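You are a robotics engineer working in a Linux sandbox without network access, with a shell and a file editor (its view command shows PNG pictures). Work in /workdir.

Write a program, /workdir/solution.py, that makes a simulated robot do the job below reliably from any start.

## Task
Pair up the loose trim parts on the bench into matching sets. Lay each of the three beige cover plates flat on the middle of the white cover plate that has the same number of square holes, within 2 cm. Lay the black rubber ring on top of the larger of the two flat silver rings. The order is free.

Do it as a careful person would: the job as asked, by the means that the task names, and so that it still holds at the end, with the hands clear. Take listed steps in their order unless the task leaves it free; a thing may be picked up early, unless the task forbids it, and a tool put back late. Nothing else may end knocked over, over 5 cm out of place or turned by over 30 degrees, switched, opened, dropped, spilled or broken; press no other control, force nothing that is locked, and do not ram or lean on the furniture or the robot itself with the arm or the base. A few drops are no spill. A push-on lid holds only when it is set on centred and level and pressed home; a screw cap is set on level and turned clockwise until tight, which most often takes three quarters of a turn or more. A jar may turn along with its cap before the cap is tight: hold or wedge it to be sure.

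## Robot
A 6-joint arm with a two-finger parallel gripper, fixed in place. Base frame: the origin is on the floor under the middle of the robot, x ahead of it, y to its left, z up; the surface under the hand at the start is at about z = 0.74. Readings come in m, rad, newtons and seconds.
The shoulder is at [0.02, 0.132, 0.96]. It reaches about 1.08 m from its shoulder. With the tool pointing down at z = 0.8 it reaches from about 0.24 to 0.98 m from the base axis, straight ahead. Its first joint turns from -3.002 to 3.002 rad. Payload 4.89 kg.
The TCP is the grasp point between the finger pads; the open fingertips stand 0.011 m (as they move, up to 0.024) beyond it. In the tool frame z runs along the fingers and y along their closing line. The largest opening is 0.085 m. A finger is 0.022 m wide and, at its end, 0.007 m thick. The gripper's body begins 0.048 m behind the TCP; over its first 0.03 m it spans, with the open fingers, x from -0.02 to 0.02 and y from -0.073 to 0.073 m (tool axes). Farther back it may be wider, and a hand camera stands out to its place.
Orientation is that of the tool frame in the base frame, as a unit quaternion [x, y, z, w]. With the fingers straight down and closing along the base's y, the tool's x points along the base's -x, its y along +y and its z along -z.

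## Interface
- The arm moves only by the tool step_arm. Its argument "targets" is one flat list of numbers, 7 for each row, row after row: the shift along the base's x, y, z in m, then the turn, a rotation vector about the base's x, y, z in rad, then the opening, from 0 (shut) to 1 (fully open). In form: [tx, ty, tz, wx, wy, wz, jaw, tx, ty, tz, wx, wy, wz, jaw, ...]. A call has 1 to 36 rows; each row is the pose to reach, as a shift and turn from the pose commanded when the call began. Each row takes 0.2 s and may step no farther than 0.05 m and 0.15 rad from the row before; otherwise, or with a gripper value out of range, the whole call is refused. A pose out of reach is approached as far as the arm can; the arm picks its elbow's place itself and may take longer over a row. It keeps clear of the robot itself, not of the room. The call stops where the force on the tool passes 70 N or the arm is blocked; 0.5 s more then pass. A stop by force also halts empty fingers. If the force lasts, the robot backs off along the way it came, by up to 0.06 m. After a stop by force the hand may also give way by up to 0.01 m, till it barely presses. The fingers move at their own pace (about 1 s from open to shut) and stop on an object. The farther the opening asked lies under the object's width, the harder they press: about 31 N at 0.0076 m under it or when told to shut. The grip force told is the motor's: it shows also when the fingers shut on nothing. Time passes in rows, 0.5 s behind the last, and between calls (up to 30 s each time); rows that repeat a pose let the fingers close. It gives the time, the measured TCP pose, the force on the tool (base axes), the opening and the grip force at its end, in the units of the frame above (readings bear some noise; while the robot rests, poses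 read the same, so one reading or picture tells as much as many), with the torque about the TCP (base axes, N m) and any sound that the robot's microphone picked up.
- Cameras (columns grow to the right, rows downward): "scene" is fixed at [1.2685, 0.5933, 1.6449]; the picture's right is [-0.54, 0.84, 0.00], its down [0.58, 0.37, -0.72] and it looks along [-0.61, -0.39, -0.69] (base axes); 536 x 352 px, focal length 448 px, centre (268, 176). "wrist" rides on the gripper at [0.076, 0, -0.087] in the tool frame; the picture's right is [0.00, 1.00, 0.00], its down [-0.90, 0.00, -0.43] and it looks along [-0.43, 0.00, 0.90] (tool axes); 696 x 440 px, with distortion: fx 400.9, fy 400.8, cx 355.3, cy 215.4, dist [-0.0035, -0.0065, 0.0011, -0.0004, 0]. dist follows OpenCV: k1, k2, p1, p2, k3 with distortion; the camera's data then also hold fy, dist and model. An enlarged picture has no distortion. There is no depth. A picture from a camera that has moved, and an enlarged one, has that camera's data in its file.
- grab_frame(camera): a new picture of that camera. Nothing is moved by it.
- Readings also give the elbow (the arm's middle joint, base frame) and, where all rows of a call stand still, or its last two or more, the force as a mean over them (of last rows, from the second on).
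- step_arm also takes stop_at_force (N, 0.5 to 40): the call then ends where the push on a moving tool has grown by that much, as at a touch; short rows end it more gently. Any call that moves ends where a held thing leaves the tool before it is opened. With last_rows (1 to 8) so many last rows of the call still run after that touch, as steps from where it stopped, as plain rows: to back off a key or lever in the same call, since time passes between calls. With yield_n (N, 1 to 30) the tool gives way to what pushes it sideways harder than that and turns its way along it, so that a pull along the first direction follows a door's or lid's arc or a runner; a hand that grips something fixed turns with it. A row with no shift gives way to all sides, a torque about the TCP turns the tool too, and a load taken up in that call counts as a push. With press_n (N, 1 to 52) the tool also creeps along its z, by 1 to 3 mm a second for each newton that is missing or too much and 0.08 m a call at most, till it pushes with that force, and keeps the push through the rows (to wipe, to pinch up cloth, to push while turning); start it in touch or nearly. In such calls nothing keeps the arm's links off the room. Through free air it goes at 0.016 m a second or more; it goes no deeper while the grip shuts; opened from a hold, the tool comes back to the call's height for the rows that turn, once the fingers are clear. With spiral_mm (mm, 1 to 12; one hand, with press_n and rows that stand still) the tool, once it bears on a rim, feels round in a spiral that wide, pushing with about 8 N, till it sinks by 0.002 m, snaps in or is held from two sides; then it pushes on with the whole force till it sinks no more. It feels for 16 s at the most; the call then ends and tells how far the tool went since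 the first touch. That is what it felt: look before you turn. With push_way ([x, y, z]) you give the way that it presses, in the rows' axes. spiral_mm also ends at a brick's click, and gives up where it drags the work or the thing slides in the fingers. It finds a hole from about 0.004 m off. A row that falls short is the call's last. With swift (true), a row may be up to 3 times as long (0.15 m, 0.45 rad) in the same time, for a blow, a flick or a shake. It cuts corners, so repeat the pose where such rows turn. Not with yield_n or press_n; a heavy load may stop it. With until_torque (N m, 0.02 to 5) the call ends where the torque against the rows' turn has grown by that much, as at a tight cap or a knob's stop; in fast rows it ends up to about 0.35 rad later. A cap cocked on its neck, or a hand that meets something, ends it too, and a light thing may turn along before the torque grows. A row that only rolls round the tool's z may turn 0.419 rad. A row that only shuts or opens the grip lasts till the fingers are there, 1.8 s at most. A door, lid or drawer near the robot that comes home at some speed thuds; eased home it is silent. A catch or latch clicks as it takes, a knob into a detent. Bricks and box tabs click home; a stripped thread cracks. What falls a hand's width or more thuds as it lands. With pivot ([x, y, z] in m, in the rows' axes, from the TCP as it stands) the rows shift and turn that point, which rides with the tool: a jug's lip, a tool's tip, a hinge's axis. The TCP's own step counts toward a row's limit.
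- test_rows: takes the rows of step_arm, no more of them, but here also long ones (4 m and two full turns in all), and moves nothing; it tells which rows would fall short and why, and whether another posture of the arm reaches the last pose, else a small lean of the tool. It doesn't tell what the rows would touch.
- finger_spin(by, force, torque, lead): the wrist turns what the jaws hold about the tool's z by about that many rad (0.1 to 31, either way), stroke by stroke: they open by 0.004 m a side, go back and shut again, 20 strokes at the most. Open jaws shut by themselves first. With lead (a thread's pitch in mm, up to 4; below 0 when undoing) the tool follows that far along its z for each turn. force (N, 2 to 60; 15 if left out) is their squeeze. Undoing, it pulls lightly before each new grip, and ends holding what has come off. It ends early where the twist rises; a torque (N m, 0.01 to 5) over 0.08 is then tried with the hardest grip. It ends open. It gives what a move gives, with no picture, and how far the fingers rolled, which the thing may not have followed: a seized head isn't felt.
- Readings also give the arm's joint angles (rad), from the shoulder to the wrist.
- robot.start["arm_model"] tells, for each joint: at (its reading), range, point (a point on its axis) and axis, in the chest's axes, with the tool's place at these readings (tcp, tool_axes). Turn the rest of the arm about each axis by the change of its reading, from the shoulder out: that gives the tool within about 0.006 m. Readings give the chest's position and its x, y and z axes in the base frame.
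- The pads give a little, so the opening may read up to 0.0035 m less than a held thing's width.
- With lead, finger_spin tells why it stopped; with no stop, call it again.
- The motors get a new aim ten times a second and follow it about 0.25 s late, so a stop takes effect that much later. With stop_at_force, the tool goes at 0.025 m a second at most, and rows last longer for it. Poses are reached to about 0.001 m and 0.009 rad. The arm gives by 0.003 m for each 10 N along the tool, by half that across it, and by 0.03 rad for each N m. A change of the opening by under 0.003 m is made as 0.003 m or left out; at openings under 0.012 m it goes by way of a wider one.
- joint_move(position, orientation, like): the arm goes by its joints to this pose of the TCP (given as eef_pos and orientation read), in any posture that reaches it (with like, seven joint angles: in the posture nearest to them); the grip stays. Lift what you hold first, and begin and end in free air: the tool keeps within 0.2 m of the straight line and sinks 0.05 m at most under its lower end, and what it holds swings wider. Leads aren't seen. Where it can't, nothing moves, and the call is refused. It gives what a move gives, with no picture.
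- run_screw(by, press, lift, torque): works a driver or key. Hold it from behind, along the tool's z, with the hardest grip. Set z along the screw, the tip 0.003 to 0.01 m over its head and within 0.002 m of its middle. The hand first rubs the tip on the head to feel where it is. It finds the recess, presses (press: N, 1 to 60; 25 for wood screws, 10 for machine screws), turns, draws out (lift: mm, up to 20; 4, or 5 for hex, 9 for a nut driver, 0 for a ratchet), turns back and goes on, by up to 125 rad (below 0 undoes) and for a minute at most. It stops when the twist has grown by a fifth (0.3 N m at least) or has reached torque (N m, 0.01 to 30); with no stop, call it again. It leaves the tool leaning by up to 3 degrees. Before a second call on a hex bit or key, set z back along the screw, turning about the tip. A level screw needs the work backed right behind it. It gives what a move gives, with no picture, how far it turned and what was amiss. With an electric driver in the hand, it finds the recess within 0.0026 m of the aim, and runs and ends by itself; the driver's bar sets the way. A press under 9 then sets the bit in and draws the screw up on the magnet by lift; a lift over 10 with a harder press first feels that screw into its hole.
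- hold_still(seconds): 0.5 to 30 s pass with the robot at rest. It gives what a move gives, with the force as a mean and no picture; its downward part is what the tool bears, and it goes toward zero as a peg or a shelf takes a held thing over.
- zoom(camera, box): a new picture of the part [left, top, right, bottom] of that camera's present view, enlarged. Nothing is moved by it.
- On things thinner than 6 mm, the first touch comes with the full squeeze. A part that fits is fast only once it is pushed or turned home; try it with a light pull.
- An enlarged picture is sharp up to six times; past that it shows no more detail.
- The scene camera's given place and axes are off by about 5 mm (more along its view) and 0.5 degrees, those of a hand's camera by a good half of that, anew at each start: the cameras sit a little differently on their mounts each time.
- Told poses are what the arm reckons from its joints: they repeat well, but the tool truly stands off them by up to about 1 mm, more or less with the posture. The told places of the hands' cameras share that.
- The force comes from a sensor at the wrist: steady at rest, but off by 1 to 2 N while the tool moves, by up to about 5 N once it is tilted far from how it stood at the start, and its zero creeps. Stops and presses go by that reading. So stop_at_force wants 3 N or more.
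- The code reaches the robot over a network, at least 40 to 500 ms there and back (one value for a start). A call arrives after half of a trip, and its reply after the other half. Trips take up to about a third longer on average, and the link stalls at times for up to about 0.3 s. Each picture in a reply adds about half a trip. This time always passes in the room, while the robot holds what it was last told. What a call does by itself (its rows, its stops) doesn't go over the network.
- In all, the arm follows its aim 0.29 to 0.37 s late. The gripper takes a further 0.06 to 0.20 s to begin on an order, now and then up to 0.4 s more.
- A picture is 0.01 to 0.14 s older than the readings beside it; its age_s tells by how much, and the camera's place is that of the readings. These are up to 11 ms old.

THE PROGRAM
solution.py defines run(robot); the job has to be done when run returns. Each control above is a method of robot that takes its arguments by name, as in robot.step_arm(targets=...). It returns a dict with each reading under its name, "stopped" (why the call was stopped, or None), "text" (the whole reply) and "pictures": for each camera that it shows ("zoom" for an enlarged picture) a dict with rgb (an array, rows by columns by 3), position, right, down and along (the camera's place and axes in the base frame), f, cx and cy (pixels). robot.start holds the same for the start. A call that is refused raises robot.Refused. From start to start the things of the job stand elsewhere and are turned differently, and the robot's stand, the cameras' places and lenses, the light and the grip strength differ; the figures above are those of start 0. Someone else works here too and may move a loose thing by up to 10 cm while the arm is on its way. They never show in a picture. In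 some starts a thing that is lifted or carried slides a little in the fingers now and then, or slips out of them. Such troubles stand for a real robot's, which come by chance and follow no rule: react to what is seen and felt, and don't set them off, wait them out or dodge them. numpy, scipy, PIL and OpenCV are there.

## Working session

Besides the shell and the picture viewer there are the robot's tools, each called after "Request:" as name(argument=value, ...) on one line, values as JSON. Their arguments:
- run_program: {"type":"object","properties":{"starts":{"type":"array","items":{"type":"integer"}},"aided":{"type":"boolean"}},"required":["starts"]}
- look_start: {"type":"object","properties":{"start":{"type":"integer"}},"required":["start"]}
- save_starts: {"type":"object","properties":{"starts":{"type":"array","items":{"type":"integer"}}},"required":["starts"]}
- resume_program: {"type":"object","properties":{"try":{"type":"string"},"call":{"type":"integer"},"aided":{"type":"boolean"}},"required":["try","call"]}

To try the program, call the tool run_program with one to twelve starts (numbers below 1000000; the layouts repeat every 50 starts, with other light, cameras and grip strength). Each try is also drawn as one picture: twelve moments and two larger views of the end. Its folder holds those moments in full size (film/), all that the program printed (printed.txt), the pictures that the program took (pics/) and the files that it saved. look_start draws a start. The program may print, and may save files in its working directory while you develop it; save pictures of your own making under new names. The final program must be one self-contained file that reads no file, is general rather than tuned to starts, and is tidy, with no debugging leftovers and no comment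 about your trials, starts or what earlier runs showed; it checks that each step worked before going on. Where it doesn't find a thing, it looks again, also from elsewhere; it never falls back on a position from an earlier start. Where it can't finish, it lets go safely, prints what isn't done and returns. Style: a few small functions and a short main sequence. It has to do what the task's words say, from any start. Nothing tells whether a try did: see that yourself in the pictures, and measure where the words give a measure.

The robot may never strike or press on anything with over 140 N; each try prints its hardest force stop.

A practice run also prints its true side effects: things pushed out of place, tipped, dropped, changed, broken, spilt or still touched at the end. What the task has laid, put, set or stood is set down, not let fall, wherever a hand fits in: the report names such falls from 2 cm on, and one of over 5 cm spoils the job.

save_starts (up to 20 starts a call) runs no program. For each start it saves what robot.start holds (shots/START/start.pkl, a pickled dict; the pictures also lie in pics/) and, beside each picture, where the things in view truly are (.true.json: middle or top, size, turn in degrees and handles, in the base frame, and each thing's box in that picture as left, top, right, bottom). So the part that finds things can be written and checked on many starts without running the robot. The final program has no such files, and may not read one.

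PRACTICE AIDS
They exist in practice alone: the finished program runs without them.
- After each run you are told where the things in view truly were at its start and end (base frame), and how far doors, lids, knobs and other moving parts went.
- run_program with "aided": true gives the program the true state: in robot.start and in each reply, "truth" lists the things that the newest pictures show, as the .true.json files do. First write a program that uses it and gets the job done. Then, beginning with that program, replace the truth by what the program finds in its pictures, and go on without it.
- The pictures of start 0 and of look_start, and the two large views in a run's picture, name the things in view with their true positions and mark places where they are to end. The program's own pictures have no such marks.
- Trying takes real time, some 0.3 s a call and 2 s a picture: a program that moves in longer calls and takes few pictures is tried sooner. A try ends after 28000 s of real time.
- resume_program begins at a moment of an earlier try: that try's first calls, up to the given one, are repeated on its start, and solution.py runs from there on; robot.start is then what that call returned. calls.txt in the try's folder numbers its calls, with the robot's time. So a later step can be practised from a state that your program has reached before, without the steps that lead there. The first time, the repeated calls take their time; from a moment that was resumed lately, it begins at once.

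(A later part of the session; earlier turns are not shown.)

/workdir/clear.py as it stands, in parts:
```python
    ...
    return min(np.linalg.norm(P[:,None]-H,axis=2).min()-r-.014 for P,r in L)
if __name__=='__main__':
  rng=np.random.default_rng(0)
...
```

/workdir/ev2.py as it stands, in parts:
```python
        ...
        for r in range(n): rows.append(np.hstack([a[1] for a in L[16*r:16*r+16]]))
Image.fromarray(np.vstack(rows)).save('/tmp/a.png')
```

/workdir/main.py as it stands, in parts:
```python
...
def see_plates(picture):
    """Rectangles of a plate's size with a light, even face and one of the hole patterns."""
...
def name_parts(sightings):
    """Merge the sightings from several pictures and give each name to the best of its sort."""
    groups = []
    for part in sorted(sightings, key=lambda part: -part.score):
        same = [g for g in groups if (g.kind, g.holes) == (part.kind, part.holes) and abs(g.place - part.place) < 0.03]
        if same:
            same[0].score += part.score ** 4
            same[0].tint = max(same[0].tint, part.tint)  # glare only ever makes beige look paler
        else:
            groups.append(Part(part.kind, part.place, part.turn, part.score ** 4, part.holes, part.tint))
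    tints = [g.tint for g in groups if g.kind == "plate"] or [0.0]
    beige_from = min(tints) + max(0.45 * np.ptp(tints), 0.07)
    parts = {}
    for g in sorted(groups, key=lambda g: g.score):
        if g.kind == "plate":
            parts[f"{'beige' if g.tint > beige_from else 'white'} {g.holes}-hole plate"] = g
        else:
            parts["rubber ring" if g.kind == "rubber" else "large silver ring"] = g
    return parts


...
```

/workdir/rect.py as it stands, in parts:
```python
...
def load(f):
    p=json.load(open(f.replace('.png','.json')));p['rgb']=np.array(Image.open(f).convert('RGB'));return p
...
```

```bash
cd /workdir; cat > show.py <<'E'
import sys,pickle,cv2,numpy as np
from PIL import Image
from main import *
def pic(run,n,c={}):
    if run not in c: c[run]=pickle.load(open(f'runs/{run}/log.pkl','rb'))
    return list(c[run][n-1][2]['pictures'].values())[0]
if __name__=='__main__':
    ims=[]
    for a in sys.argv[1:]:
        run,ns=a.split(':')
        for n in ns.split(','):
            p=pic(run,int(n));im=cv2.resize(p['rgb'],(522,330),interpolation=cv2.INTER_AREA);cv2.putText(im,f'{run} {n}',(3,14),0,.5,(0,255,0));ims.append(im)
            print(run,n,[(s.kind,s.holes,str(np.round(s.place,4)),round(float(s.score),2),round(float(s.tint),2)) for f in(see_plates,see_rings) for s in f(p)])
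    while len(ims)%3: ims.append(ims[0]*0)
    Image.fromarray(np.vstack([np.hstack(ims[i:i+3]) for i in range(0,len(ims),3)])).save('/tmp/a.png')
E
grep -E "survey" runs/005_start0/printed.txt runs/005_start5/printed.txt | cut -d: -f2; grep -E "glance|^The" runs/005_start0/printed.txt | head -14; python3 show.py 005_start0:368,374,376,378,386 005_start5:150,155,157 005_start17:116
```

```text
  survey beige 1-hole plate (0.645-0.013j) 100 1.46 0.29
  survey beige 2-hole plate (0.65-0.443j) 90 0.67 0.25
  survey beige 3-hole plate (0.652+0.407j) 80 1.55 0.21
  survey large silver ring (0.747+0.418j) 0 2.57 0.0
  survey rubber ring (0.854+0.138j) 0 1.42 0.0
  survey white 1-hole plate (0.657+0.611j) 106 1.34 0.0
  survey white 2-hole plate (0.684+0.15j) 32 1.52 0.01
  survey white 3-hole plate (0.868-0.087j) 117 1.96 0.01
  survey beige 1-hole plate (0.748-0.131j) 100 2.7 0.27
  survey beige 2-hole plate (0.847-0.507j) 91 1.72 0.19
  survey beige 3-hole plate (0.819+0.061j) 80 2.28 0.28
  survey large silver ring (0.67+0.165j) 0 2.13 0.0
  survey rubber ring (0.933+0.033j) 0 1.45 0.0
  survey white 1-hole plate (0.702+0.426j) 149 0.71 0.0
  survey white 2-hole plate (0.674+0.008j) 101 1.4 0.0
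  survey white 3-hole plate (0.701-0.33j) 36 2.28 0.0
  [16] glance plate1 True (0.652-0.0191j) 99.8 partner (0.6568+0.6114j)
  [24] glance plate1 True (0.6536+0.6056j) 108.7 partner (0.652-0.0191j)
  [29] glance plate1 False (0.6542+0.6052j) 109.0 partner (0.6536+0.6056j)
  [31] glance plate1 True (0.6498+0.6091j) 108.8 partner (0.6536+0.6056j)
  [34] glance plate2 False (0.6499-0.4433j) 90.0 partner (0.6843+0.1499j)
  [36] glance plate2 True (0.6467-0.4414j) 90.0 partner (0.6843+0.1499j)
The beige 2-hole plate: the part slipped out of the fingers.
  [46] glance plate2 False (0.6467-0.4414j) 90.0 partner (0.6843+0.1499j)
  [48] glance plate2 False (0.6467-0.4414j) 90.0 partner (0.6843+0.1499j)
  [50] glance plate2 False (0.6467-0.4414j) 90.0 partner (0.6843+0.1499j)
  [52] glance plate2 False (0.6467-0.4414j) 90.0 partner (0.6843+0.1499j)
  [54] glance plate2 True (0.6466-0.084j) 154.5 partner (0.6843+0.1499j)
  [56] glance plate2 True (0.6469-0.0822j) 154.0 partner (0.6843+0.1499j)
The beige 2-hole plate: the part slipped out of the fingers.
005_start0 368 []
005_start0 374 [('plate', 2, '(0.6835+0.1517j)', 0.86, 0.28)]
005_start0 376 []
005_start0 378 [('plate', 2, '(0.6901+0.1517j)', 0.55, 0.27), ('rubber', 0, '(1.0726-0.5829j)', 0.5, 0.0), ('rubber', 0, '(1.224+0.3768j)', 0.69, 0.0)]
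005_start0 386 [('rubber', 0, '(0.7521+0.4213j)', 0.76, 0.0)]
005_start5 150 [('plate', 2, '(0.6682+0.0024j)', 0.63, 0.01)]
005_start5 155 []
005_start5 157 [('plate', 2, '(0.6759+0.007j)', 0.92, 0.17), ('plate', 1, '(0.7075+0.4369j)', 0.56, 0.23), ('plate', 3, '(0.7092-0.3371j)', 0.82, 0.12), ('rubber', 0, '(0.6749+0.1682j)', 0.73, 0.0)]
005_start17 116 [('silver', 0, '(0.9205+0.1135j)', 0.97, 0.0)]
```

View /tmp/a.png

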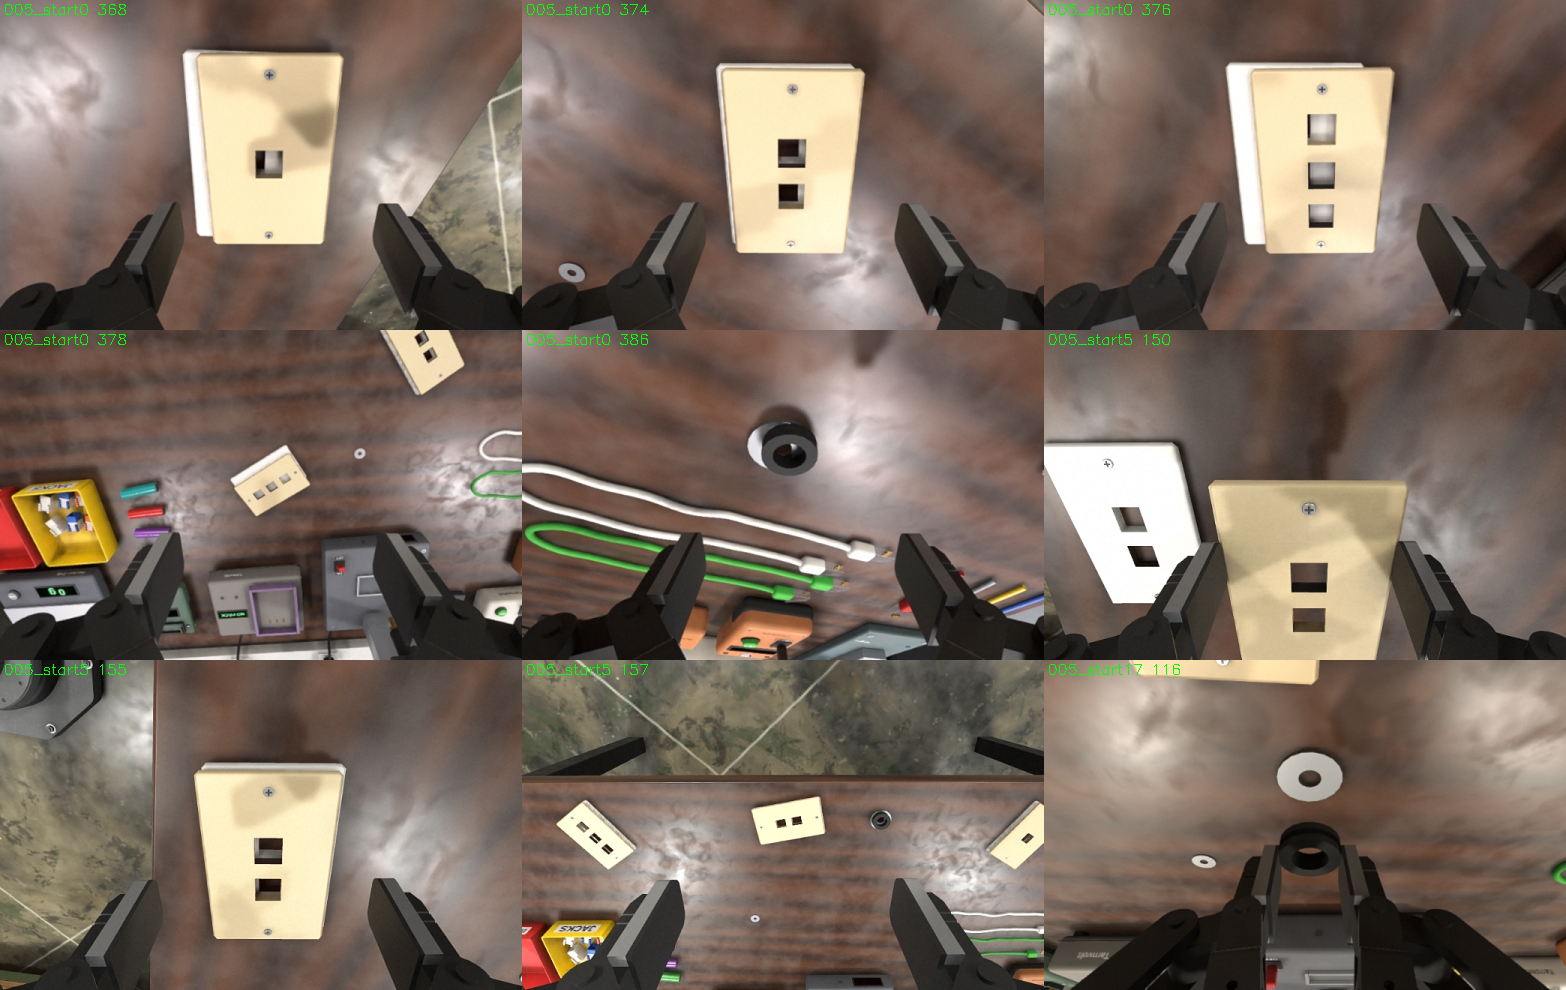

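```bash
cd /workdir; grep -B3 -A0 "slipped" runs/005_start0/printed.txt | cut -c1-200 | head -24; grep -c slipped runs/005_*/printed.txt; grep "^The" runs/005_start{5,17}/printed.txt
cat > cal.py <<'E'
import pickle,sys
from main import *
np.set_printoptions(precision=2,suppress=True,linewidth=200)
def axes(p): return np.array([p['right'],p['down'],p['along']])
def re(p,e,place,z=.7445):
    A=axes(p);ray=A@(np.array([place.real,place.imag,z])-p['position'])
    o=p['position']+e[:3]@A;r=ray@(Rotation.from_rotvec(e[3:]).as_matrix()@A);q=o+r*(z-o[2])/r[2];return complex(*q[:2])
for run in sys.argv[1:]:
    L=pickle.load(open(f'runs/{run}/log.pkl','rb'));obs=[]
    for n,(name,k,r) in enumerate(L[:130]):
        if name=='grab_frame' and k['camera']=='wrist':
            p=r['pictures']['wrist'];T=[t for t in r['truth'] if t['name']=='wall plate']
            for s in see_plates(p):
                near=[t for t in T if abs(complex(*t['centre'][:2])-s.place)<.025]
                if len(near)==1 and near[0]['centre'][2]<.745 and s.score>.6: obs.append((p,s.place,complex(*near[0]['centre'][:2])))
    f=lambda e:np.array([(lambda d:(d.real,d.imag))(re(p,e,a)-b) for p,a,b in obs]).ravel()*1000
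    e=optimize.least_squares(f,np.zeros(6),x_scale=.003,loss='soft_l1').x
    print(run,len(obs),'rms before',f(e*0).std().round(2),'after',f(e).std().round(2),abs(f(e)).max().round(1),e[:3]*1000,np.degrees(e[3:]))
E
python3 cal.py 005_start0 005_start5 005_start17
python3 - <<'E'
import pickle
L=pickle.load(open('/workdir/runs/005_start0/log.pkl','rb'))
for n in range(38,47):
    r=L[n-1][2];print(n,r.get('stopped'),[l for l in r['text'].split('\n') if 'sound' in l or 'thud' in l],[(t['centre'],t['yaw'],t['tilt']) for t in r['truth'] if t['name']=='wall plate'][:1])
E
```

```text
  [40] t=85.6 [ 0.6464 -0.4419  0.7573] w=0.0699 g=24.8 F=[-0.3, -0.4, 0.0] 
  [41] t=86.9 [ 0.6464 -0.4418  0.8056] w=0.0699 g=25.1 F=[-0.3, -0.2, -0.6] 
  [42] t=90.4 [ 0.6379 -0.0052  0.8052] w=0.0608 g=0.1 F=[0.2, -0.4, 0.3] stopped in row 14: the held thing left the tool; the commanded pose is
The beige 2-hole plate: the part slipped out of the fingers.
--
  [59] t=121.0 [ 0.6468 -0.0821  0.7578] w=0.0809 g=0.0 F=[-0.4, 0.0, -0.2] 
  [60] t=122.2 [ 0.647  -0.0822  0.7586] w=0.0699 g=25.0 F=[-0.3, -0.1, 1.1] 
  [61] t=123.7 [ 0.6466 -0.0819  0.8046] w=0.0608 g=0.1 F=[-0.2, -0.4, -0.8] stopped in row 3: the held thing left the tool; the commanded pose is 
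The beige 2-hole plate: the part slipped out of the fingers.
--
  [68] t=133.3 [ 0.6712 -0.0906  0.7578] w=0.0809 g=0.1 F=[0.2, 0.2, -0.6] 
  [69] t=134.6 [ 0.6713 -0.0905  0.7581] w=0.0703 g=25.9 F=[0.1, -0.3, 0.4] 
  [70] t=136.0 [ 0.6716 -0.091   0.8051] w=0.0608 g=0.0 F=[-0.3, -0.3, -0.7] stopped in row 3: the held thing left the tool; the commanded pose is 
The beige 2-hole plate: the part slipped out of the fingers.
--
  [92] t=168.9 [0.6532 0.4027 0.7575] w=0.0703 g=24.3 F=[-0.1, 0.1, 0.6] 
  [93] t=170.1 [0.6523 0.4025 0.8045] w=0.0703 g=24.9 F=[0.2, 0.1, -1.0] 
  [94] t=171.7 [0.7212 0.3012 0.8043] w=0.0612 g=0.0 F=[-0.6, 0.3, 0.0] stopped in row 6: the held thing left the tool; the commanded pose is 
The beige 3-hole plate: the part slipped out of the fingers.
--
  [104] t=185.7 [0.6873 0.3403 0.7594] w=0.0699 g=30.9 F=[-0.7, -0.2, 1.5] 
  [105] t=186.9 [0.6866 0.3402 0.8036] w=0.0699 g=30.4 F=[-0.3, -0.1, -1.1] 
  [106] t=189.1 [0.79   0.1909 0.8043] w=0.0593 g=0.1 F=[-0.7, 0.8, -0.3] stopped in row 8: the held thing left the tool; the commanded pose is 
The beige 3-hole plate: the part slipped out of the fingers.
runs/005_start0/printed.txt:5
runs/005_start17/printed.txt:0
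runs/005_start5/printed.txt:0
runs/005_start5/printed.txt:The beige 2-hole plate: a finger came down on something.
runs/005_start5/printed.txt:The beige 2-hole plate: a finger came down on something.
runs/005_start5/printed.txt:The beige 2-hole plate: a finger came down on something.
runs/005_start5/printed.txt:The beige 2-hole plate: a finger came down on something.
runs/005_start5/printed.txt:The beige 2-hole plate: a finger came down on something.
runs/005_start5/printed.txt:The beige 2-hole plate: a finger came down on something.
runs/005_start5/printed.txt:The beige 2-hole plate: a finger came down on something.
runs/005_start5/printed.txt:The beige 2-hole plate: a finger came down on something.
runs/005_start5/printed.txt:The beige 2-hole plate: a finger came down on something.
runs/005_start17/printed.txt:The beige 1-hole plate: the target was not where it had been.
runs/005_start17/printed.txt:The beige 1-hole plate: the target was not where it had been.
runs/005_start17/printed.txt:The beige 1-hole plate lies off the middle; laying it again.
005_start0 24 rms before 4.38 after 1.17 4.5 [-4.92 -1.39 -7.59] [0.47 0.05 0.3 ]
005_start5 38 rms before 3.24 after 0.44 1.1 [ 1.64 -1.82  2.02] [-0.33  0.29 -0.37]
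005_start17 24 rms before 2.38 after 0.54 1.5 [-2.26  0.75 -7.28] [ 0.06 -0.55  0.21]
38 stopped in row 16: the force on the tool changed by as much as was asked; the commanded pose now lies on the row's line, as far along as the tool got [] [([0.646, -0.447, 0.743], 0.0, 0)]
39 None [] [([0.646, -0.447, 0.743], 0.0, 0)]
40 None [] [([0.646, -0.447, 0.743], 0.0, 0)]
41 None [] [([0.647, -0.447, 0.792], 0.0, 1)]
42 stopped in row 14: the held thing left the tool; the commanded pose is now the measured one [] [([0.645, -0.085, 0.743], 65.0, 0)]
43 None [] [([0.645, -0.085, 0.743], 65.0, 0)]
44 None [] [([0.645, -0.085, 0.743], 65.0, 0)]
45 None [] [([0.645, -0.085, 0.743], 65.0, 0)]
46 None [] [([0.645, -0.085, 0.743], 65.0, 0)]
```

```bash
cd /workdir; grep -B3 "came down" runs/005_start5/printed.txt | grep "\[" | cut -c1-90| awk 'NR%2==0' | head -10; python3 - <<'E'
import pickle
L=pickle.load(open('/workdir/runs/005_start5/log.pkl','rb'))
print([n+1 for n,l in enumerate(L) if l[0]=='grab_frame'][8:20])
seen={}
for run in('005_start5','005_start0','005_start17'):
  for l in pickle.load(open(f'/workdir/runs/{run}/log.pkl','rb')):
    for t in l[2].get('truth',[]):
        if 'bin' in t['name'] or t['name'] in('insert press','insert press handle','lithium cell'): seen[t['name']]=(run,t)
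for k,v in seen.items(): print(v[0],{a:b for a,b in v[1].items() if a!='box'})
E
python3 show.py 005_start5:34,41,143 >/dev/null; ls runs/005_start5/film
```

```text
  [35] t=69.3 [ 0.8381 -0.5104  0.7924] w=0.0828 g=0.2 F=[-0.5, 0.6, 1.3] stopped in row 6
  [41] t=78.0 [ 0.8373 -0.5111  0.7597] w=0.0828 g=0.2 F=[-0.3, -0.1, 1.5] stopped in row 
  [48] t=91.0 [ 0.8401 -0.4707  0.7912] w=0.0828 g=0.2 F=[0.2, -0.5, 1.0] stopped in row 5
  [55] t=105.8 [ 0.8381 -0.484   0.7574] w=0.0828 g=0.4 F=[-0.2, -0.6, 1.5] stopped in row
  [63] t=118.9 [ 0.8439 -0.4963  0.7921] w=0.0828 g=0.0 F=[0.6, 0.1, 0.6] stopped in row 6
  [71] t=132.3 [ 0.8451 -0.4955  0.7921] w=0.0828 g=0.2 F=[0.2, -0.1, 1.0] stopped in row 
  [125] t=236.7 [ 0.8384 -0.5114  0.7587] w=0.0832 g=0.0 F=[0.5, 0.4, 0.8] stopped in row 
  [131] t=245.6 [ 0.8379 -0.5113  0.7577] w=0.0832 g=0.1 F=[0.8, 0.3, 0.3] stopped in row 
  [138] t=258.6 [ 0.8403 -0.4759  0.7913] w=0.0835 g=1.6 F=[0.7, -0.4, 1.9] stopped in row
[23, 28, 30, 33, 39, 46, 53, 59, 61, 67, 69, 76]
005_start17 {'name': 'insert press handle', 'centre': [1.203, 0.14, 0.957], 'handles': [[1.122, 0.14, 0.962]], 'moves': 'slides', 'axis': [0.0, 0.0, -1.0], 'now': -0.0, 'shut_open': [0.0, 0.062]}
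005_start17 {'name': 'lithium cell', 'centre': [0.968, -0.27, 0.749], 'size': [0.066, 0.017, 0.018], 'yaw': -83.0, 'tilt': 0, 'foot_top_z': [0.74, 0.758]}
005_start17 {'name': 'jacks bin', 'centre': [1.015, -0.41, 0.762], 'size': [0.12, 0.15, 0.045], 'yaw': -90.0, 'tilt': 0, 'foot_top_z': [0.74, 0.785]}
005_start0 {'name': 'dead cells bin', 'centre': [0.915, -0.605, 0.762], 'size': [0.13, 0.15, 0.045], 'yaw': -90.0, 'tilt': 0, 'foot_top_z': [0.74, 0.785]}
005_start17 {'name': 'insert press', 'centre': [1.21, 0.14, 0.885], 'size': [0.19, 0.21, 0.29], 'yaw': -90.0, 'tilt': 0, 'foot_top_z': [0.74, 1.03]}
00_0s.png
01_14s.png
02_43s.png
03_64s.png
04_81s.png
05_99s.png
06_131s.png
07_157s.png
08_188s.png
09_226s.png
10_283s.png
11_330s.pngTraceback (most recent call last):
  File "/workdir/show.py", line 12, in <module>
    p=pic(run,int(n));im=cv2.resize(p['rgb'],(522,330),interpolation=cv2.INTER_AREA);cv2.putText(im,f'{run} {n}',(3,14),0,.5,(0,255,0));ims.append(im)
  File "/workdir/show.py", line 6, in pic
    return list(c[run][n-1][2]['pictures'].values())[0]
           ~~~~~~~~~~~~~~~~~~~~~~~~~~~~~~~~~~~~~~~~~^^^
IndexError: list index out of range
```

View /workdir/runs/005_start5/film.png

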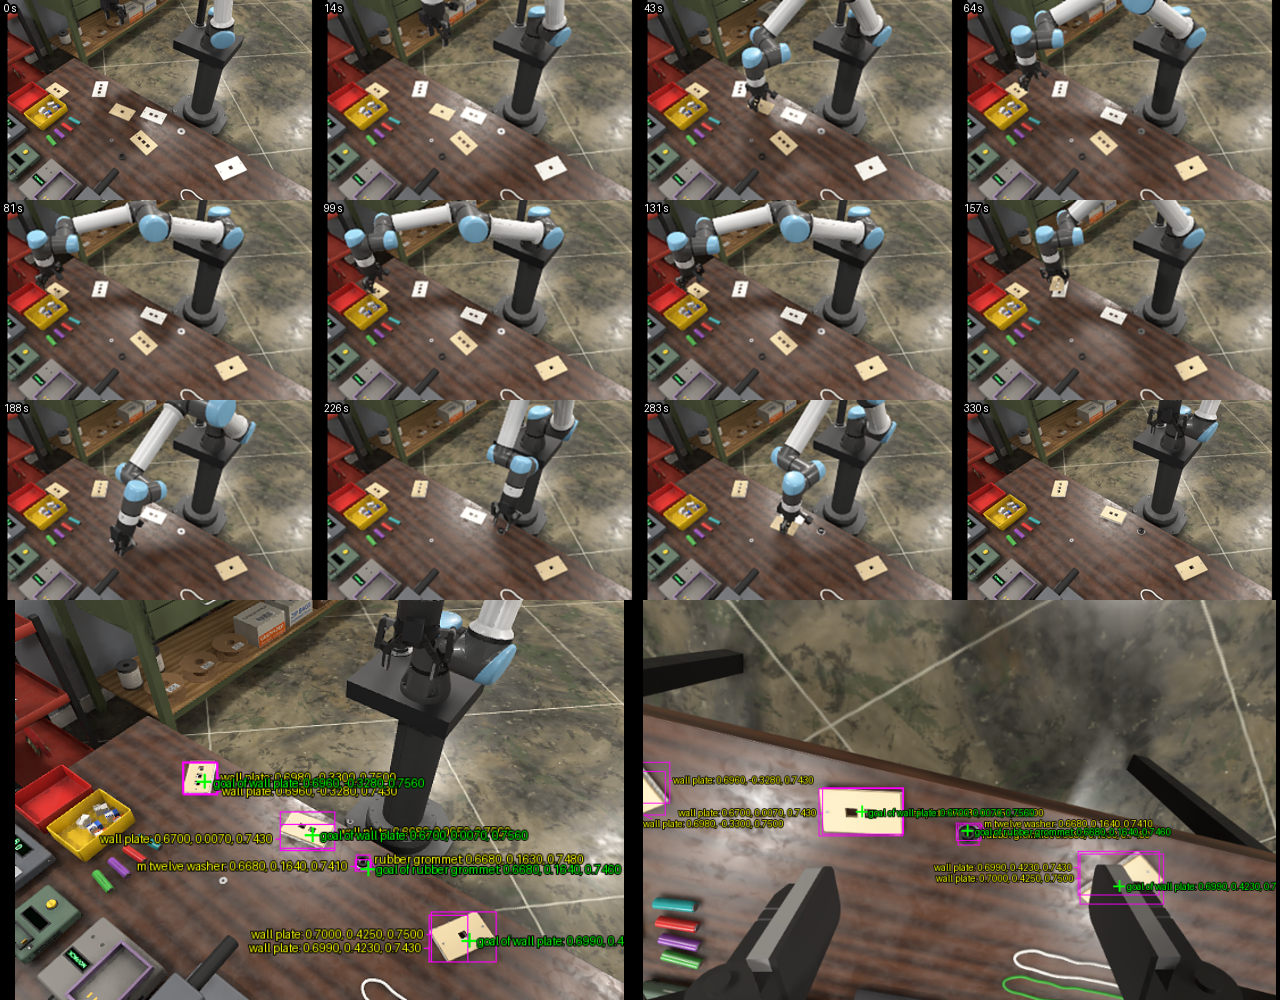

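```bash
cd /workdir && ls && cat main.py
```

```text
cal.py
clear.py
ev1.py
ev2.py
ev3.py
ev4.py
geo.py
main.py
pics
rect.py
runs
shim.py
shots
show.py
solution.py
start0
truth.py
vis.py
"""Lay each beige plate on the white plate with as many holes, and the rubber ring on the large washer.

Places on the bench are complex numbers x + iy in the base frame; lengths are in m, angles in rad.
"""
from collections import namedtuple
from dataclasses import dataclass

import cv2
import numpy as np
from scipy import ndimage, optimize
from scipy.spatial.transform import Rotation

# The bench and the parts.
BENCH_Z = 0.74
PLATE_LENGTH, PLATE_WIDTH, HOLE_PITCH = 0.114, 0.070, 0.0265
HOLE_PATTERNS = {1: [0, 0, 1, 0, 0], 2: [0, 1, 0, 1, 0], 3: [1, 0, 1, 0, 1]}
RING_RADII = {"rubber": (0.015, 0.009), "silver": (0.018, 0.0065)}
THICKNESS = {"plate": 0.0065, "rubber": 0.009, "silver": 0.003}
PAIRS = [(f"beige {n}-hole plate", f"white {n}-hole plate") for n in HOLE_PATTERNS]
PAIRS.append(("rubber ring", "large silver ring"))

# The robot.
PAN_AXIS, SHOULDER_Z = 0.06 + 0j, 0.96
TOOL_LENGTH, WRIST_LINK, WRIST_SIDE = 0.242, 0.1, 0.134
WRIST_REACH = (0.28, 0.805)
FULL_OPENING, FINGER_WIDTH = 0.085, 0.022
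FINGERTIP_BY_OPENING = ([0.029, 0.043, 0.070, 0.076, 0.085], [0.0234, 0.0221, 0.0161, 0.0142, 0.0106])

# How the parts are handled.
OVERLOOK_Z, LIFT, TIP_CLEARANCE, TOUCH_FORCE = 1.13, 0.048, 0.001, 5
Handling = namedtuple("Handling", "opening width squeeze lean sidestep tolerance")
HANDLING = {"plate": Handling(0.083, PLATE_WIDTH, 0.061, 0.0, 0.095, 0.010),
            "rubber": Handling(0.050, 0.030, 0.024, np.radians(25), 0.0, 0.006)}

# The fingers close across the heading; with a positive lean they point forward along it.
Pose = namedtuple("Pose", "place z heading lean")
# A part is held with this lean, and with the TCP this far ahead of its middle.
Grip = namedtuple("Grip", "lean ahead")


@dataclass
class Part:
    kind: str
    place: complex
    turn: float
    score: float
    holes: int = 0
    tint: float = 0.0


class Trouble(Exception):
    """A step did not work out."""


def unit(angle):
    return np.exp(1j * angle)


def wrap(angle):
    return np.angle(unit(angle))


# ---------------------------------------------------------------- seeing

class TopView:
    """A picture redrawn as seen from straight above the plane at height z, with its edges."""

    def __init__(self, picture, z, step):
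        distance = (z - picture["position"][2]) / picture["along"][2]
        middle = complex(*(picture["position"] + distance * picture["along"])[:2])
        half = min(1.05 * distance, 1.0)
        self.corner, self.step = middle - half * (1 + 1j), step
        ticks = np.arange(0, 2 * half, step)
        grid = self.corner + ticks[:, None] + 1j * ticks
        rays = np.dstack([grid.real, grid.imag, np.full(grid.shape, z)]) - picture["position"]
        rgb, f, cx, cy = (picture[key] for key in ("rgb", "f", "cx", "cy"))
        if "dist" in picture:
            rgb = cv2.undistort(rgb, np.array([[f, 0, cx], [0, f, cy], [0, 0, 1]]), np.array(picture["dist"]))
        scale = f / np.maximum(rays @ picture["along"], 1e-3)
        u = np.float32(rays @ picture["right"] * scale + cx - 0.5)
        v = np.float32(rays @ picture["down"] * scale + cy - 0.5)
        self.shown = (u > 2) & (v > 2) & (u < rgb.shape[1] - 3) & (v < rgb.shape[0] - 3)
        rgb = cv2.GaussianBlur(np.float32(rgb), (0, 0), max(0.5, 0.6 * step * f / distance))
        self.rgb = cv2.remap(rgb, u, v, cv2.INTER_LINEAR, borderMode=cv2.BORDER_REPLICATE)

        # Edges are kept as squared complex slopes, so light-on-dark and dark-on-light count alike.
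        r, g, b = np.moveaxis(np.log(self.rgb + 20), 2, 0)
        layers = [cv2.GaussianBlur(c, (0, 0), s) for c, s in ((g, 1.0), (2 * (r - g), 1.5), (2 * (g - b), 1.5))]
        slopes = [cv2.Sobel(c, -1, 0, 1) + 1j * cv2.Sobel(c, -1, 1, 0) for c in layers]
        power = sum(abs(s) ** 2 for s in slopes)
        power += 4 * np.median(power[self.shown]) + 1e-4
        self.edges = self.shown * sum(s ** 2 for s in slopes) / power
        self.weighted_edges = self.edges * np.sqrt(power)

    def sample(self, layer, points):
        cells = (points - self.corner) / self.step
        return ndimage.map_coordinates(layer, [cells.real, cells.imag], order=1)

    def colours(self, points):
        return np.stack([self.sample(self.rgb[..., c], points) for c in range(3)], axis=-1)

    def match(self, points, normals, turns, least):
        """Yield place, turn and score wherever the edges follow the outline of these points."""
        def fit(edges, place, turn):
            return np.mean((self.sample(edges, place + points * unit(turn)) / (normals * unit(turn)) ** 2).real)

        n = int(abs(points).max() / self.step) + 2
        scores = []
        for turn in turns:
            cells = np.rint(points * unit(turn) / self.step) + n * (1 + 1j)
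            kernel = np.zeros((2 * n + 1, 2 * n + 1), np.complex64)
            np.add.at(kernel, (cells.real.astype(int), cells.imag.astype(int)), (normals * unit(turn)) ** 2)
            scores.append(sum(cv2.filter2D(np.float32(side(self.edges)), -1, side(kernel) / len(points))
                              for side in (np.real, np.imag)))
        best = np.max(scores, axis=0)
        for i, j in np.argwhere((best > least) & (best == ndimage.maximum_filter(best, int(0.02 / self.step)))):
            place, turn = self.corner + (i + 1j * j) * self.step, turns[np.argmax([s[i, j] for s in scores])]
            dx, dy, dturn = optimize.minimize(
                lambda d: -fit(self.weighted_edges, place + d[0] + 1j * d[1], turn + 10 * d[2]), np.zeros(3),
                method="Nelder-Mead", options=dict(initial_simplex=np.eye(4, 3) * self.step, xatol=1e-4, fatol=1)).x
            place, turn = place + dx + 1j * dy, turn + 10 * dturn
            yield place, turn, fit(self.edges, place, turn)


def patch(half_length, half_width):
    return (np.linspace(-half_length, half_length, 9)[:, None] + 1j * np.linspace(-half_width, half_width, 5)).ravel()


def circle(radius):
    return radius * unit(np.linspace(0, 2 * np.pi, int(radius * 4000), endpoint=False))


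def see_plates(picture):
    """Rectangles of a plate's size with a light, even face and one of the hole patterns."""
    view = TopView(picture, BENCH_Z + 0.7 * THICKNESS["plate"], 0.002)
    side = np.linspace(-0.48, 0.48, 56) * PLATE_LENGTH + 0.5j * PLATE_WIDTH
    end = np.linspace(-0.48j, 0.48j, 34) * PLATE_WIDTH + 0.5 * PLATE_LENGTH
    outline = np.r_[side, end, -side, -end]
    normals = np.tile(np.r_[np.full(len(side), 1j), np.ones(len(end))], 2)
    strip = patch(0.42 * PLATE_LENGTH, 0.1 * PLATE_WIDTH) + 0.3j * PLATE_WIDTH
    for place, turn, score in view.match(outline, normals, np.radians(np.arange(0, 180, 5)), 0.45):
        face = view.colours(place + np.r_[strip, -strip] * unit(turn))
        colour = np.median(face, axis=0)
        if colour[0] < 110 or np.percentile(abs(face[:, 0] / colour[0] - 1), 75) > 0.15:
            continue
        spots = [place + (patch(0.002, 0.004) + k * HOLE_PITCH / 2) * unit(turn) for k in range(-2, 3)]
        contrast = np.array([np.linalg.norm(np.median(view.colours(spot), axis=0) - colour) for spot in spots])
        tint = np.percentile(np.log((face[:, 0] + 20) / (face[:, 2] + 20)), 75)
        for holes, pattern in HOLE_PATTERNS.items():
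            is_hole = np.array(pattern, bool)
            if contrast[is_hole].min() > 2.5 * (contrast[~is_hole].max() + 5):
                yield Part("plate", place, turn, score, holes, tint)


def see_rings(picture):
    """Black or silver rings of the right sizes that have the bench's wood round them."""
    for kind, (outer, inner) in RING_RADII.items():
        view = TopView(picture, BENCH_Z + 0.7 * THICKNESS[kind], 0.001)
        outline = np.r_[circle(outer), circle(inner)]
        for place, _, score in view.match(outline, outline / abs(outline), [0.0], 0.5):
            wall = np.median(view.colours(place + circle((outer + inner) / 2)), axis=0) + 20
            around = view.colours(place + circle(outer + 0.011)) + 20
            wood = np.median(around, axis=0)
            redder = around[:, 0] / around[:, 1] > 1.03 * wall[0] / wall[1]
            on_wood = np.mean(redder | (around.min(axis=1) > 130)) > 0.7 and wood.max() < 1.7 * wood.min()
            grey = wall.max() < 1.3 * wall.min()
            shade = wall[0] < 0.93 * wood[0] and wall[0] < 170 if kind == "rubber" else wall[2] > 1.1 * wood[2]
            if on_wood and grey and shade:
                yield Part(kind, place, 0.0, score)


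def name_parts(sightings):
    """Merge the sightings from several pictures and give each name to the best of its sort."""
    groups = []
    for part in sorted(sightings, key=lambda part: -part.score):
        same = [g for g in groups if (g.kind, g.holes) == (part.kind, part.holes) and abs(g.place - part.place) < 0.03]
        if same:
            same[0].score += part.score ** 4
            same[0].tint = max(same[0].tint, part.tint)  # glare only ever makes beige look paler
        else:
            groups.append(Part(part.kind, part.place, part.turn, part.score ** 4, part.holes, part.tint))
    tints = [g.tint for g in groups if g.kind == "plate"] or [0.0]
    beige_from = min(tints) + max(0.45 * np.ptp(tints), 0.07)
    parts = {}
    for g in sorted(groups, key=lambda g: g.score):
        if g.kind == "plate":
            parts[f"{'beige' if g.tint > beige_from else 'white'} {g.holes}-hole plate"] = g
        else:
            parts["rubber ring" if g.kind == "rubber" else "large silver ring"] = g
    return parts


def recognise(sightings, part, partner):
    """The sighting of this part, if any. Twin plates are told apart by where they were, else by tint."""
    def is_part(seen):
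        if (seen.kind, seen.holes) != (part.kind, part.holes):
            return False
        if partner.kind != part.kind:
            return True
        here, there = (abs(seen.place - p.place) < 0.02 for p in (part, partner))
        return here if here != there else abs(seen.tint - part.tint) < abs(seen.tint - partner.tint)

    return max(filter(is_part, sightings), key=lambda seen: seen.score - 2 * abs(seen.place - part.place), default=None)


# ---------------------------------------------------------------- moving

def azimuth(place):
    return np.angle(place - PAN_AXIS)


def orientation(pose):
    return Rotation.from_euler("ZY", [pose.heading, np.pi - pose.lean])


def in_reach(pose):
    """Whether the arm gets to this pose without being stretched straight, folded up or wound up."""
    wrist = pose.place - PAN_AXIS - TOOL_LENGTH * np.sin(pose.lean) * unit(pose.heading)
    if abs(wrist) <= WRIST_SIDE:
        return False
    roll = wrap(pose.heading - np.angle(wrist) + np.arcsin(WRIST_SIDE / abs(wrist)))
    link = WRIST_LINK * unit(np.arctan(np.tan(pose.lean) * np.cos(roll)))
    height = pose.z + TOOL_LENGTH * np.cos(pose.lean) - SHOULDER_Z
    stretch = abs(complex(np.sqrt(abs(wrist) ** 2 - WRIST_SIDE ** 2), height) - link)
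    return WRIST_REACH[0] < stretch < WRIST_REACH[1] and abs(roll) < 2.7


def tip_depth(opening, lean):
    """How far the lowest corner of the fingertips lies under the TCP."""
    return np.interp(opening, *FINGERTIP_BY_OPENING) * np.cos(lean) + FINGER_WIDTH / 2 * abs(np.sin(lean))


class Hand:
    """The gripper, moved in straight lines, and its camera."""

    def __init__(self, robot):
        self.robot, self.reading = robot, robot.start
        self.opening, self.loaded = FULL_OPENING, False

    @property
    def pose(self):
        x, y, z = self.reading["eef_pos"]
        _, across, along = Rotation.from_quat(self.reading["orientation"]).as_matrix().T
        heading = np.arctan2(-across[0], across[1])
        return Pose(complex(x, y), z, heading, np.arctan2((complex(*along[:2]) / unit(heading)).real, -along[2]))

    def follow(self, poses, **stops):
        """Run through the poses in one call; returns why it was stopped, if it was."""
        position, turned = np.array(self.reading["eef_pos"]), Rotation.from_quat(self.reading["orientation"])
        rows = [[*([p.place.real, p.place.imag, p.z] - position), *(orientation(p) * turned.inv()).as_rotvec(),
                 self.opening / FULL_OPENING] for p in poses]
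        self.reading = self.robot.step_arm(targets=np.ravel(rows).tolist(), **stops)
        if self.loaded and not self.feels_part():
            self.loaded = False
            raise Trouble("the part slipped out of the fingers")
        return self.reading["stopped"]

    def move(self, goal):
        # Headings are counted from the azimuth, so that the wrist never turns through its stop.
        a, b = (p._replace(heading=azimuth(p.place) + wrap(p.heading - azimuth(p.place))) for p in (self.pose, goal))
        length = np.hypot(abs(b.place - a.place), b.z - a.z)
        count = int(max(length / 0.035, np.hypot(b.heading - a.heading, b.lean - a.lean) / 0.12)) + 2
        poses = [Pose(*values) for values in zip(*(np.linspace(p, q, count + 1)[1:] for p, q in zip(a, b)))]
        for first in range(0, count, 24):
            stopped = self.follow(poses[first:first + 24])
            if stopped:
                raise Trouble(stopped)
        if np.hypot(abs(self.pose.place - goal.place), self.pose.z - goal.z) > 0.006:
            raise Trouble("the arm fell short of its goal")

    def rise_to(self, z):
        self.move(self.pose._replace(z=z))

    def touch_down(self, expected_z):
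        """Sink until something is felt, slowly near the height where it should be; returns the TCP's height."""
        start = self.pose
        heights = np.r_[np.arange(start.z - 0.005, expected_z + 0.009, -0.005)[-22:],
                        np.arange(min(expected_z + 0.008, start.z), expected_z - 0.012, -0.002)]
        if not self.follow([start._replace(z=z) for z in heights], stop_at_force=TOUCH_FORCE):
            raise Trouble("felt nothing underneath")
        return self.pose.z

    def set_opening(self, opening):
        self.opening = opening
        self.follow([self.pose] * 3)

    def feels_part(self):
        return self.reading["grip_force"] > 2 and self.reading["width"] > self.opening + 0.0007

    def release(self, opening):
        self.loaded = False
        self.set_opening(opening)

    def picture(self):
        return self.robot.grab_frame(camera="wrist")["pictures"]["wrist"]


# ---------------------------------------------------------------- looking for the parts

def overlook(hand, place, back=0.14, swing=0.0):
    """Move high above the clutter, short of this place, so that the camera looks down on it."""
    heading = azimuth(place)
    radius = np.clip(abs(place - PAN_AXIS) - back, 0.42, 0.78)
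    hand.move(Pose(PAN_AXIS + radius * unit(heading + swing), OVERLOOK_Z, heading, 0.0))


def survey(hand):
    """Find all the parts with the hand's camera; the scene camera tells where to begin."""
    hand.rise_to(OVERLOOK_Z)
    scene = hand.robot.grab_frame(camera="scene")["pictures"]["scene"]
    places = [p.place for p in see_plates(scene) if abs(p.place) < 1.15] or [hand.pose.place]
    places.sort(key=azimuth, reverse=bool(azimuth(hand.pose.place) > azimuth(np.mean(places))))
    low, high = sorted(azimuth(places[end]) for end in (0, -1))
    sweep = np.arange(low - 0.3, high + 0.45, 0.3)
    rounds = [places] + [PAN_AXIS + r * unit(a) for r, a in ((0.85, sweep[::-1]), (0.65, sweep), (0.45, sweep[::-1]))]
    sightings, parts = [], {}
    for places in rounds:
        for place in places:
            overlook(hand, place, back=0.05)
            picture = hand.picture()
            sightings += [*see_plates(picture), *see_rings(picture)]
        parts = name_parts(sightings)
        if len(parts) == 2 * len(PAIRS):
            break
    return parts


def glance(hand, part, partner):
    """Take a picture and bring both parts' places up to date; tells whether the first one was seen."""
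    sightings = list((see_plates if part.kind == "plate" else see_rings)(hand.picture()))
    found = recognise(sightings, part, partner), recognise(sightings, partner, part)
    for known, seen in zip((part, partner), found):
        if seen and not (hand.loaded and known is partner):
            known.place, known.turn = seen.place, seen.turn
    return found[0] is not None


def find(hand, part, partner):
    """Look for a part from above, from one side after the other."""
    for back, swing in ((0.14, 0.0), (0.1, 0.2), (0.1, -0.2), (0.25, 0.0)):
        overlook(hand, part.place, back, swing)
        if glance(hand, part, partner):
            return
    raise Trouble("a part is not to be seen")


# ---------------------------------------------------------------- handling the parts

def hover(part, grip, heading):
    """The pose from which the hand sinks to take a part from this place, or to lay one there."""
    z = BENCH_Z + tip_depth(PLATE_WIDTH if part.kind == "plate" else 0.0, grip.lean) + TIP_CLEARANCE + LIFT
    return Pose(part.place + grip.ahead * unit(heading), z, heading, grip.lean)


def approach(part, grip, skew_allowed):
    """Cost and hover pose of the best heading. The camera should stay on the robot's side of the hand."""
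    outward = azimuth(part.place) - 0.15
    options = [(np.inf, None)]
    for step in np.radians(np.arange(0, 360, 15 if skew_allowed else 180)):
        heading = (part.turn if part.kind == "plate" else outward) + step
        pose = hover(part, grip, heading)
        if in_reach(pose) and in_reach(pose._replace(z=pose.z - LIFT)):
            skew = abs(np.sin(step)) if part.kind == "plate" else 0.0
            options.append((0.1 * abs(wrap(heading - outward)) ** 2 + (2 + 3 * skew) * (skew > 0.01), pose))
    return min(options, key=lambda option: option[0])


def choose_grip(part, target, shift):
    """The plainest grip that reaches both places; shift is where along a plate it is best held."""
    handling = HANDLING[part.kind]
    shifts = np.arange(-0.03, 0.031, 0.015) if part.kind == "plate" else [0.0]
    options = []
    for lean in np.radians(np.arange(-35, 41, 5)):
        pads = np.interp(handling.width, *FINGERTIP_BY_OPENING) * np.sin(lean) - 0.3 * FINGER_WIDTH * np.sign(lean)
        for along in shifts:
            grip = Grip(lean, along - pads)
            cost = 6 * abs(lean - handling.lean) + 1000 * (along - shift) ** 2
            options.append((cost + approach(part, grip, part.kind != "plate")[0] + approach(target, grip, True)[0], grip))
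    cost, grip = min(options, key=lambda option: option[0])
    if cost == np.inf:
        raise Trouble("out of the arm's reach")
    return grip


def rests_on(part, other):
    offset = (part.place - other.place) / unit(other.turn)
    if other.kind == "plate":
        return abs(offset.real) < PLATE_LENGTH / 2 and abs(offset.imag) < PLATE_WIDTH / 2
    return other.kind == "silver" and abs(offset) < RING_RADII["silver"][0] + 0.007


def hover_over(hand, part, target, shift):
    """Get right above the part, following it if it has been moved; returns the grip to take."""
    for _ in range(4):
        aimed_at = part.place, part.turn
        grip = choose_grip(part, target, shift)
        hand.move(approach(part, grip, part.kind != "plate")[1])
        if not glance(hand, part, target):
            find(hand, part, target)
        if abs(part.place - aimed_at[0]) < 0.012 and abs(np.sin(part.turn - aimed_at[1])) < 0.1:
            grip = choose_grip(part, target, shift)
            hand.move(approach(part, grip, part.kind != "plate")[1])
            return grip
    raise Trouble("the part does not stay in its place")


def pick(hand, part, grip, others):
    """Feel for the bench beside the part, close the fingers just above what it lies on, and lift it."""
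    handling = HANDLING[part.kind]
    on_bench = BENCH_Z + tip_depth(handling.opening, grip.lean)
    support = max([THICKNESS[other.kind] for other in others if rests_on(part, other)], default=0.0)
    touched = hand.touch_down(on_bench + support) - on_bench
    if touched > support + 0.6 * THICKNESS[part.kind]:
        raise Trouble("a finger came down on something")
    floor = max(touched, support) if support else touched
    hand.rise_to(BENCH_Z + floor + TIP_CLEARANCE + tip_depth(handling.width, grip.lean))
    hand.set_opening(handling.squeeze)
    if not hand.feels_part() or hand.reading["width"] > handling.width + 0.003:
        raise Trouble("the fingers did not get the part")
    hand.loaded = True
    hand.rise_to(hover(part, grip, 0.0).z)


def set_down(hand, part, grip, support):
    """Lower the held part until it rests, let go and rise."""
    above = hand.pose
    hand.touch_down(above.z - LIFT + support)
    part.place, part.turn = above.place - grip.ahead * unit(above.heading), above.heading
    hand.release(HANDLING[part.kind].opening)
    hand.move(above)


def sight_target(hand, part, target, grip, middle):
    """Carry the part to just beside its target, where the camera sees past it; tells whether it is in view."""
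    above = approach(target, grip, True)[1]
    sidestep = HANDLING[part.kind].sidestep * 1j * unit(above.heading)
    for place in sorted({above.place + sidestep, above.place - sidestep}, key=lambda place: abs(place - middle)):
        if in_reach(above._replace(place=place)):
            hand.move(above._replace(place=place))
            return glance(hand, target, part)
    return False


def transfer(hand, part, target, parts, attempt):
    """Take the part, lay it on the target and look at the result."""
    hand.opening = HANDLING[part.kind].opening
    grip = hover_over(hand, part, target, shift=(0.0, 0.0, 0.03, -0.03)[attempt % 4])
    pick(hand, part, grip, [other for other in parts.values() if other is not part])
    source = hand.pose
    in_view = sight_target(hand, part, target, grip, np.mean([p.place for p in parts.values()]))
    above = approach(target, grip, True)[1]
    if above is None or not (in_view or attempt % 2):
        hand.move(source)
        set_down(hand, part, grip, 0.0)
        find(hand, target, part)
        raise Trouble("the target was not where it had been")
    hand.move(above)
    set_down(hand, part, grip, THICKNESS[target.kind])
    if not glance(hand, part, target):
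        find(hand, part, target)


def is_paired(part, target):
    return abs(part.place - target.place) < HANDLING[part.kind].tolerance


def recover(hand):
    """Set down whatever is held, open the fingers and get clear of the bench."""
    try:
        if hand.loaded:
            hand.touch_down(BENCH_Z + tip_depth(hand.reading["width"], hand.pose.lean))
    except Trouble as trouble:
        print("While setting down:", trouble)
    hand.release(min(hand.reading["width"] + 0.02, FULL_OPENING))
    hand.follow([hand.pose._replace(z=max(hand.pose.z, min(hand.pose.z + 0.045, BENCH_Z + 0.075)))] * 2)


def pair_up(hand, parts, name, target_name):
    part, target = parts[name], parts[target_name]
    for attempt in range(6):
        try:
            transfer(hand, part, target, parts, attempt)
            if is_paired(part, target):
                return
            print(f"The {name} lies off the middle; laying it again.")
        except Trouble as trouble:
            print(f"The {name}: {trouble}.")
            recover(hand)


def still_paired(hand, part, target):
    """Look again, from the side of the robot, whether the part lies on its target."""
    try:
        hand.move(approach(part, choose_grip(part, part, 0.0), True)[1])
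        if not glance(hand, part, target):
            find(hand, part, target)
    except Trouble as trouble:
        print("While checking:", trouble)
        return False
    return is_paired(part, target)


def run(robot):
    hand = Hand(robot)
    undone = list(PAIRS)
    try:
        parts = survey(hand)
        pairs = [pair for pair in PAIRS if all(name in parts for name in pair)]
        for _ in range(3):
            for pair in pairs:
                if pair in undone:
                    pair_up(hand, parts, *pair)
            undone = [pair for pair in PAIRS if pair not in pairs or not still_paired(hand, *map(parts.get, pair))]
            if not undone:
                break
        overlook(hand, hand.pose.place, back=0.25)
    except (Trouble, robot.Refused) as trouble:
        print("Stopping:", trouble)
        recover(hand)
    for name, target_name in undone:
        print(f"Not done: the {name} is not on the {target_name}.")
```

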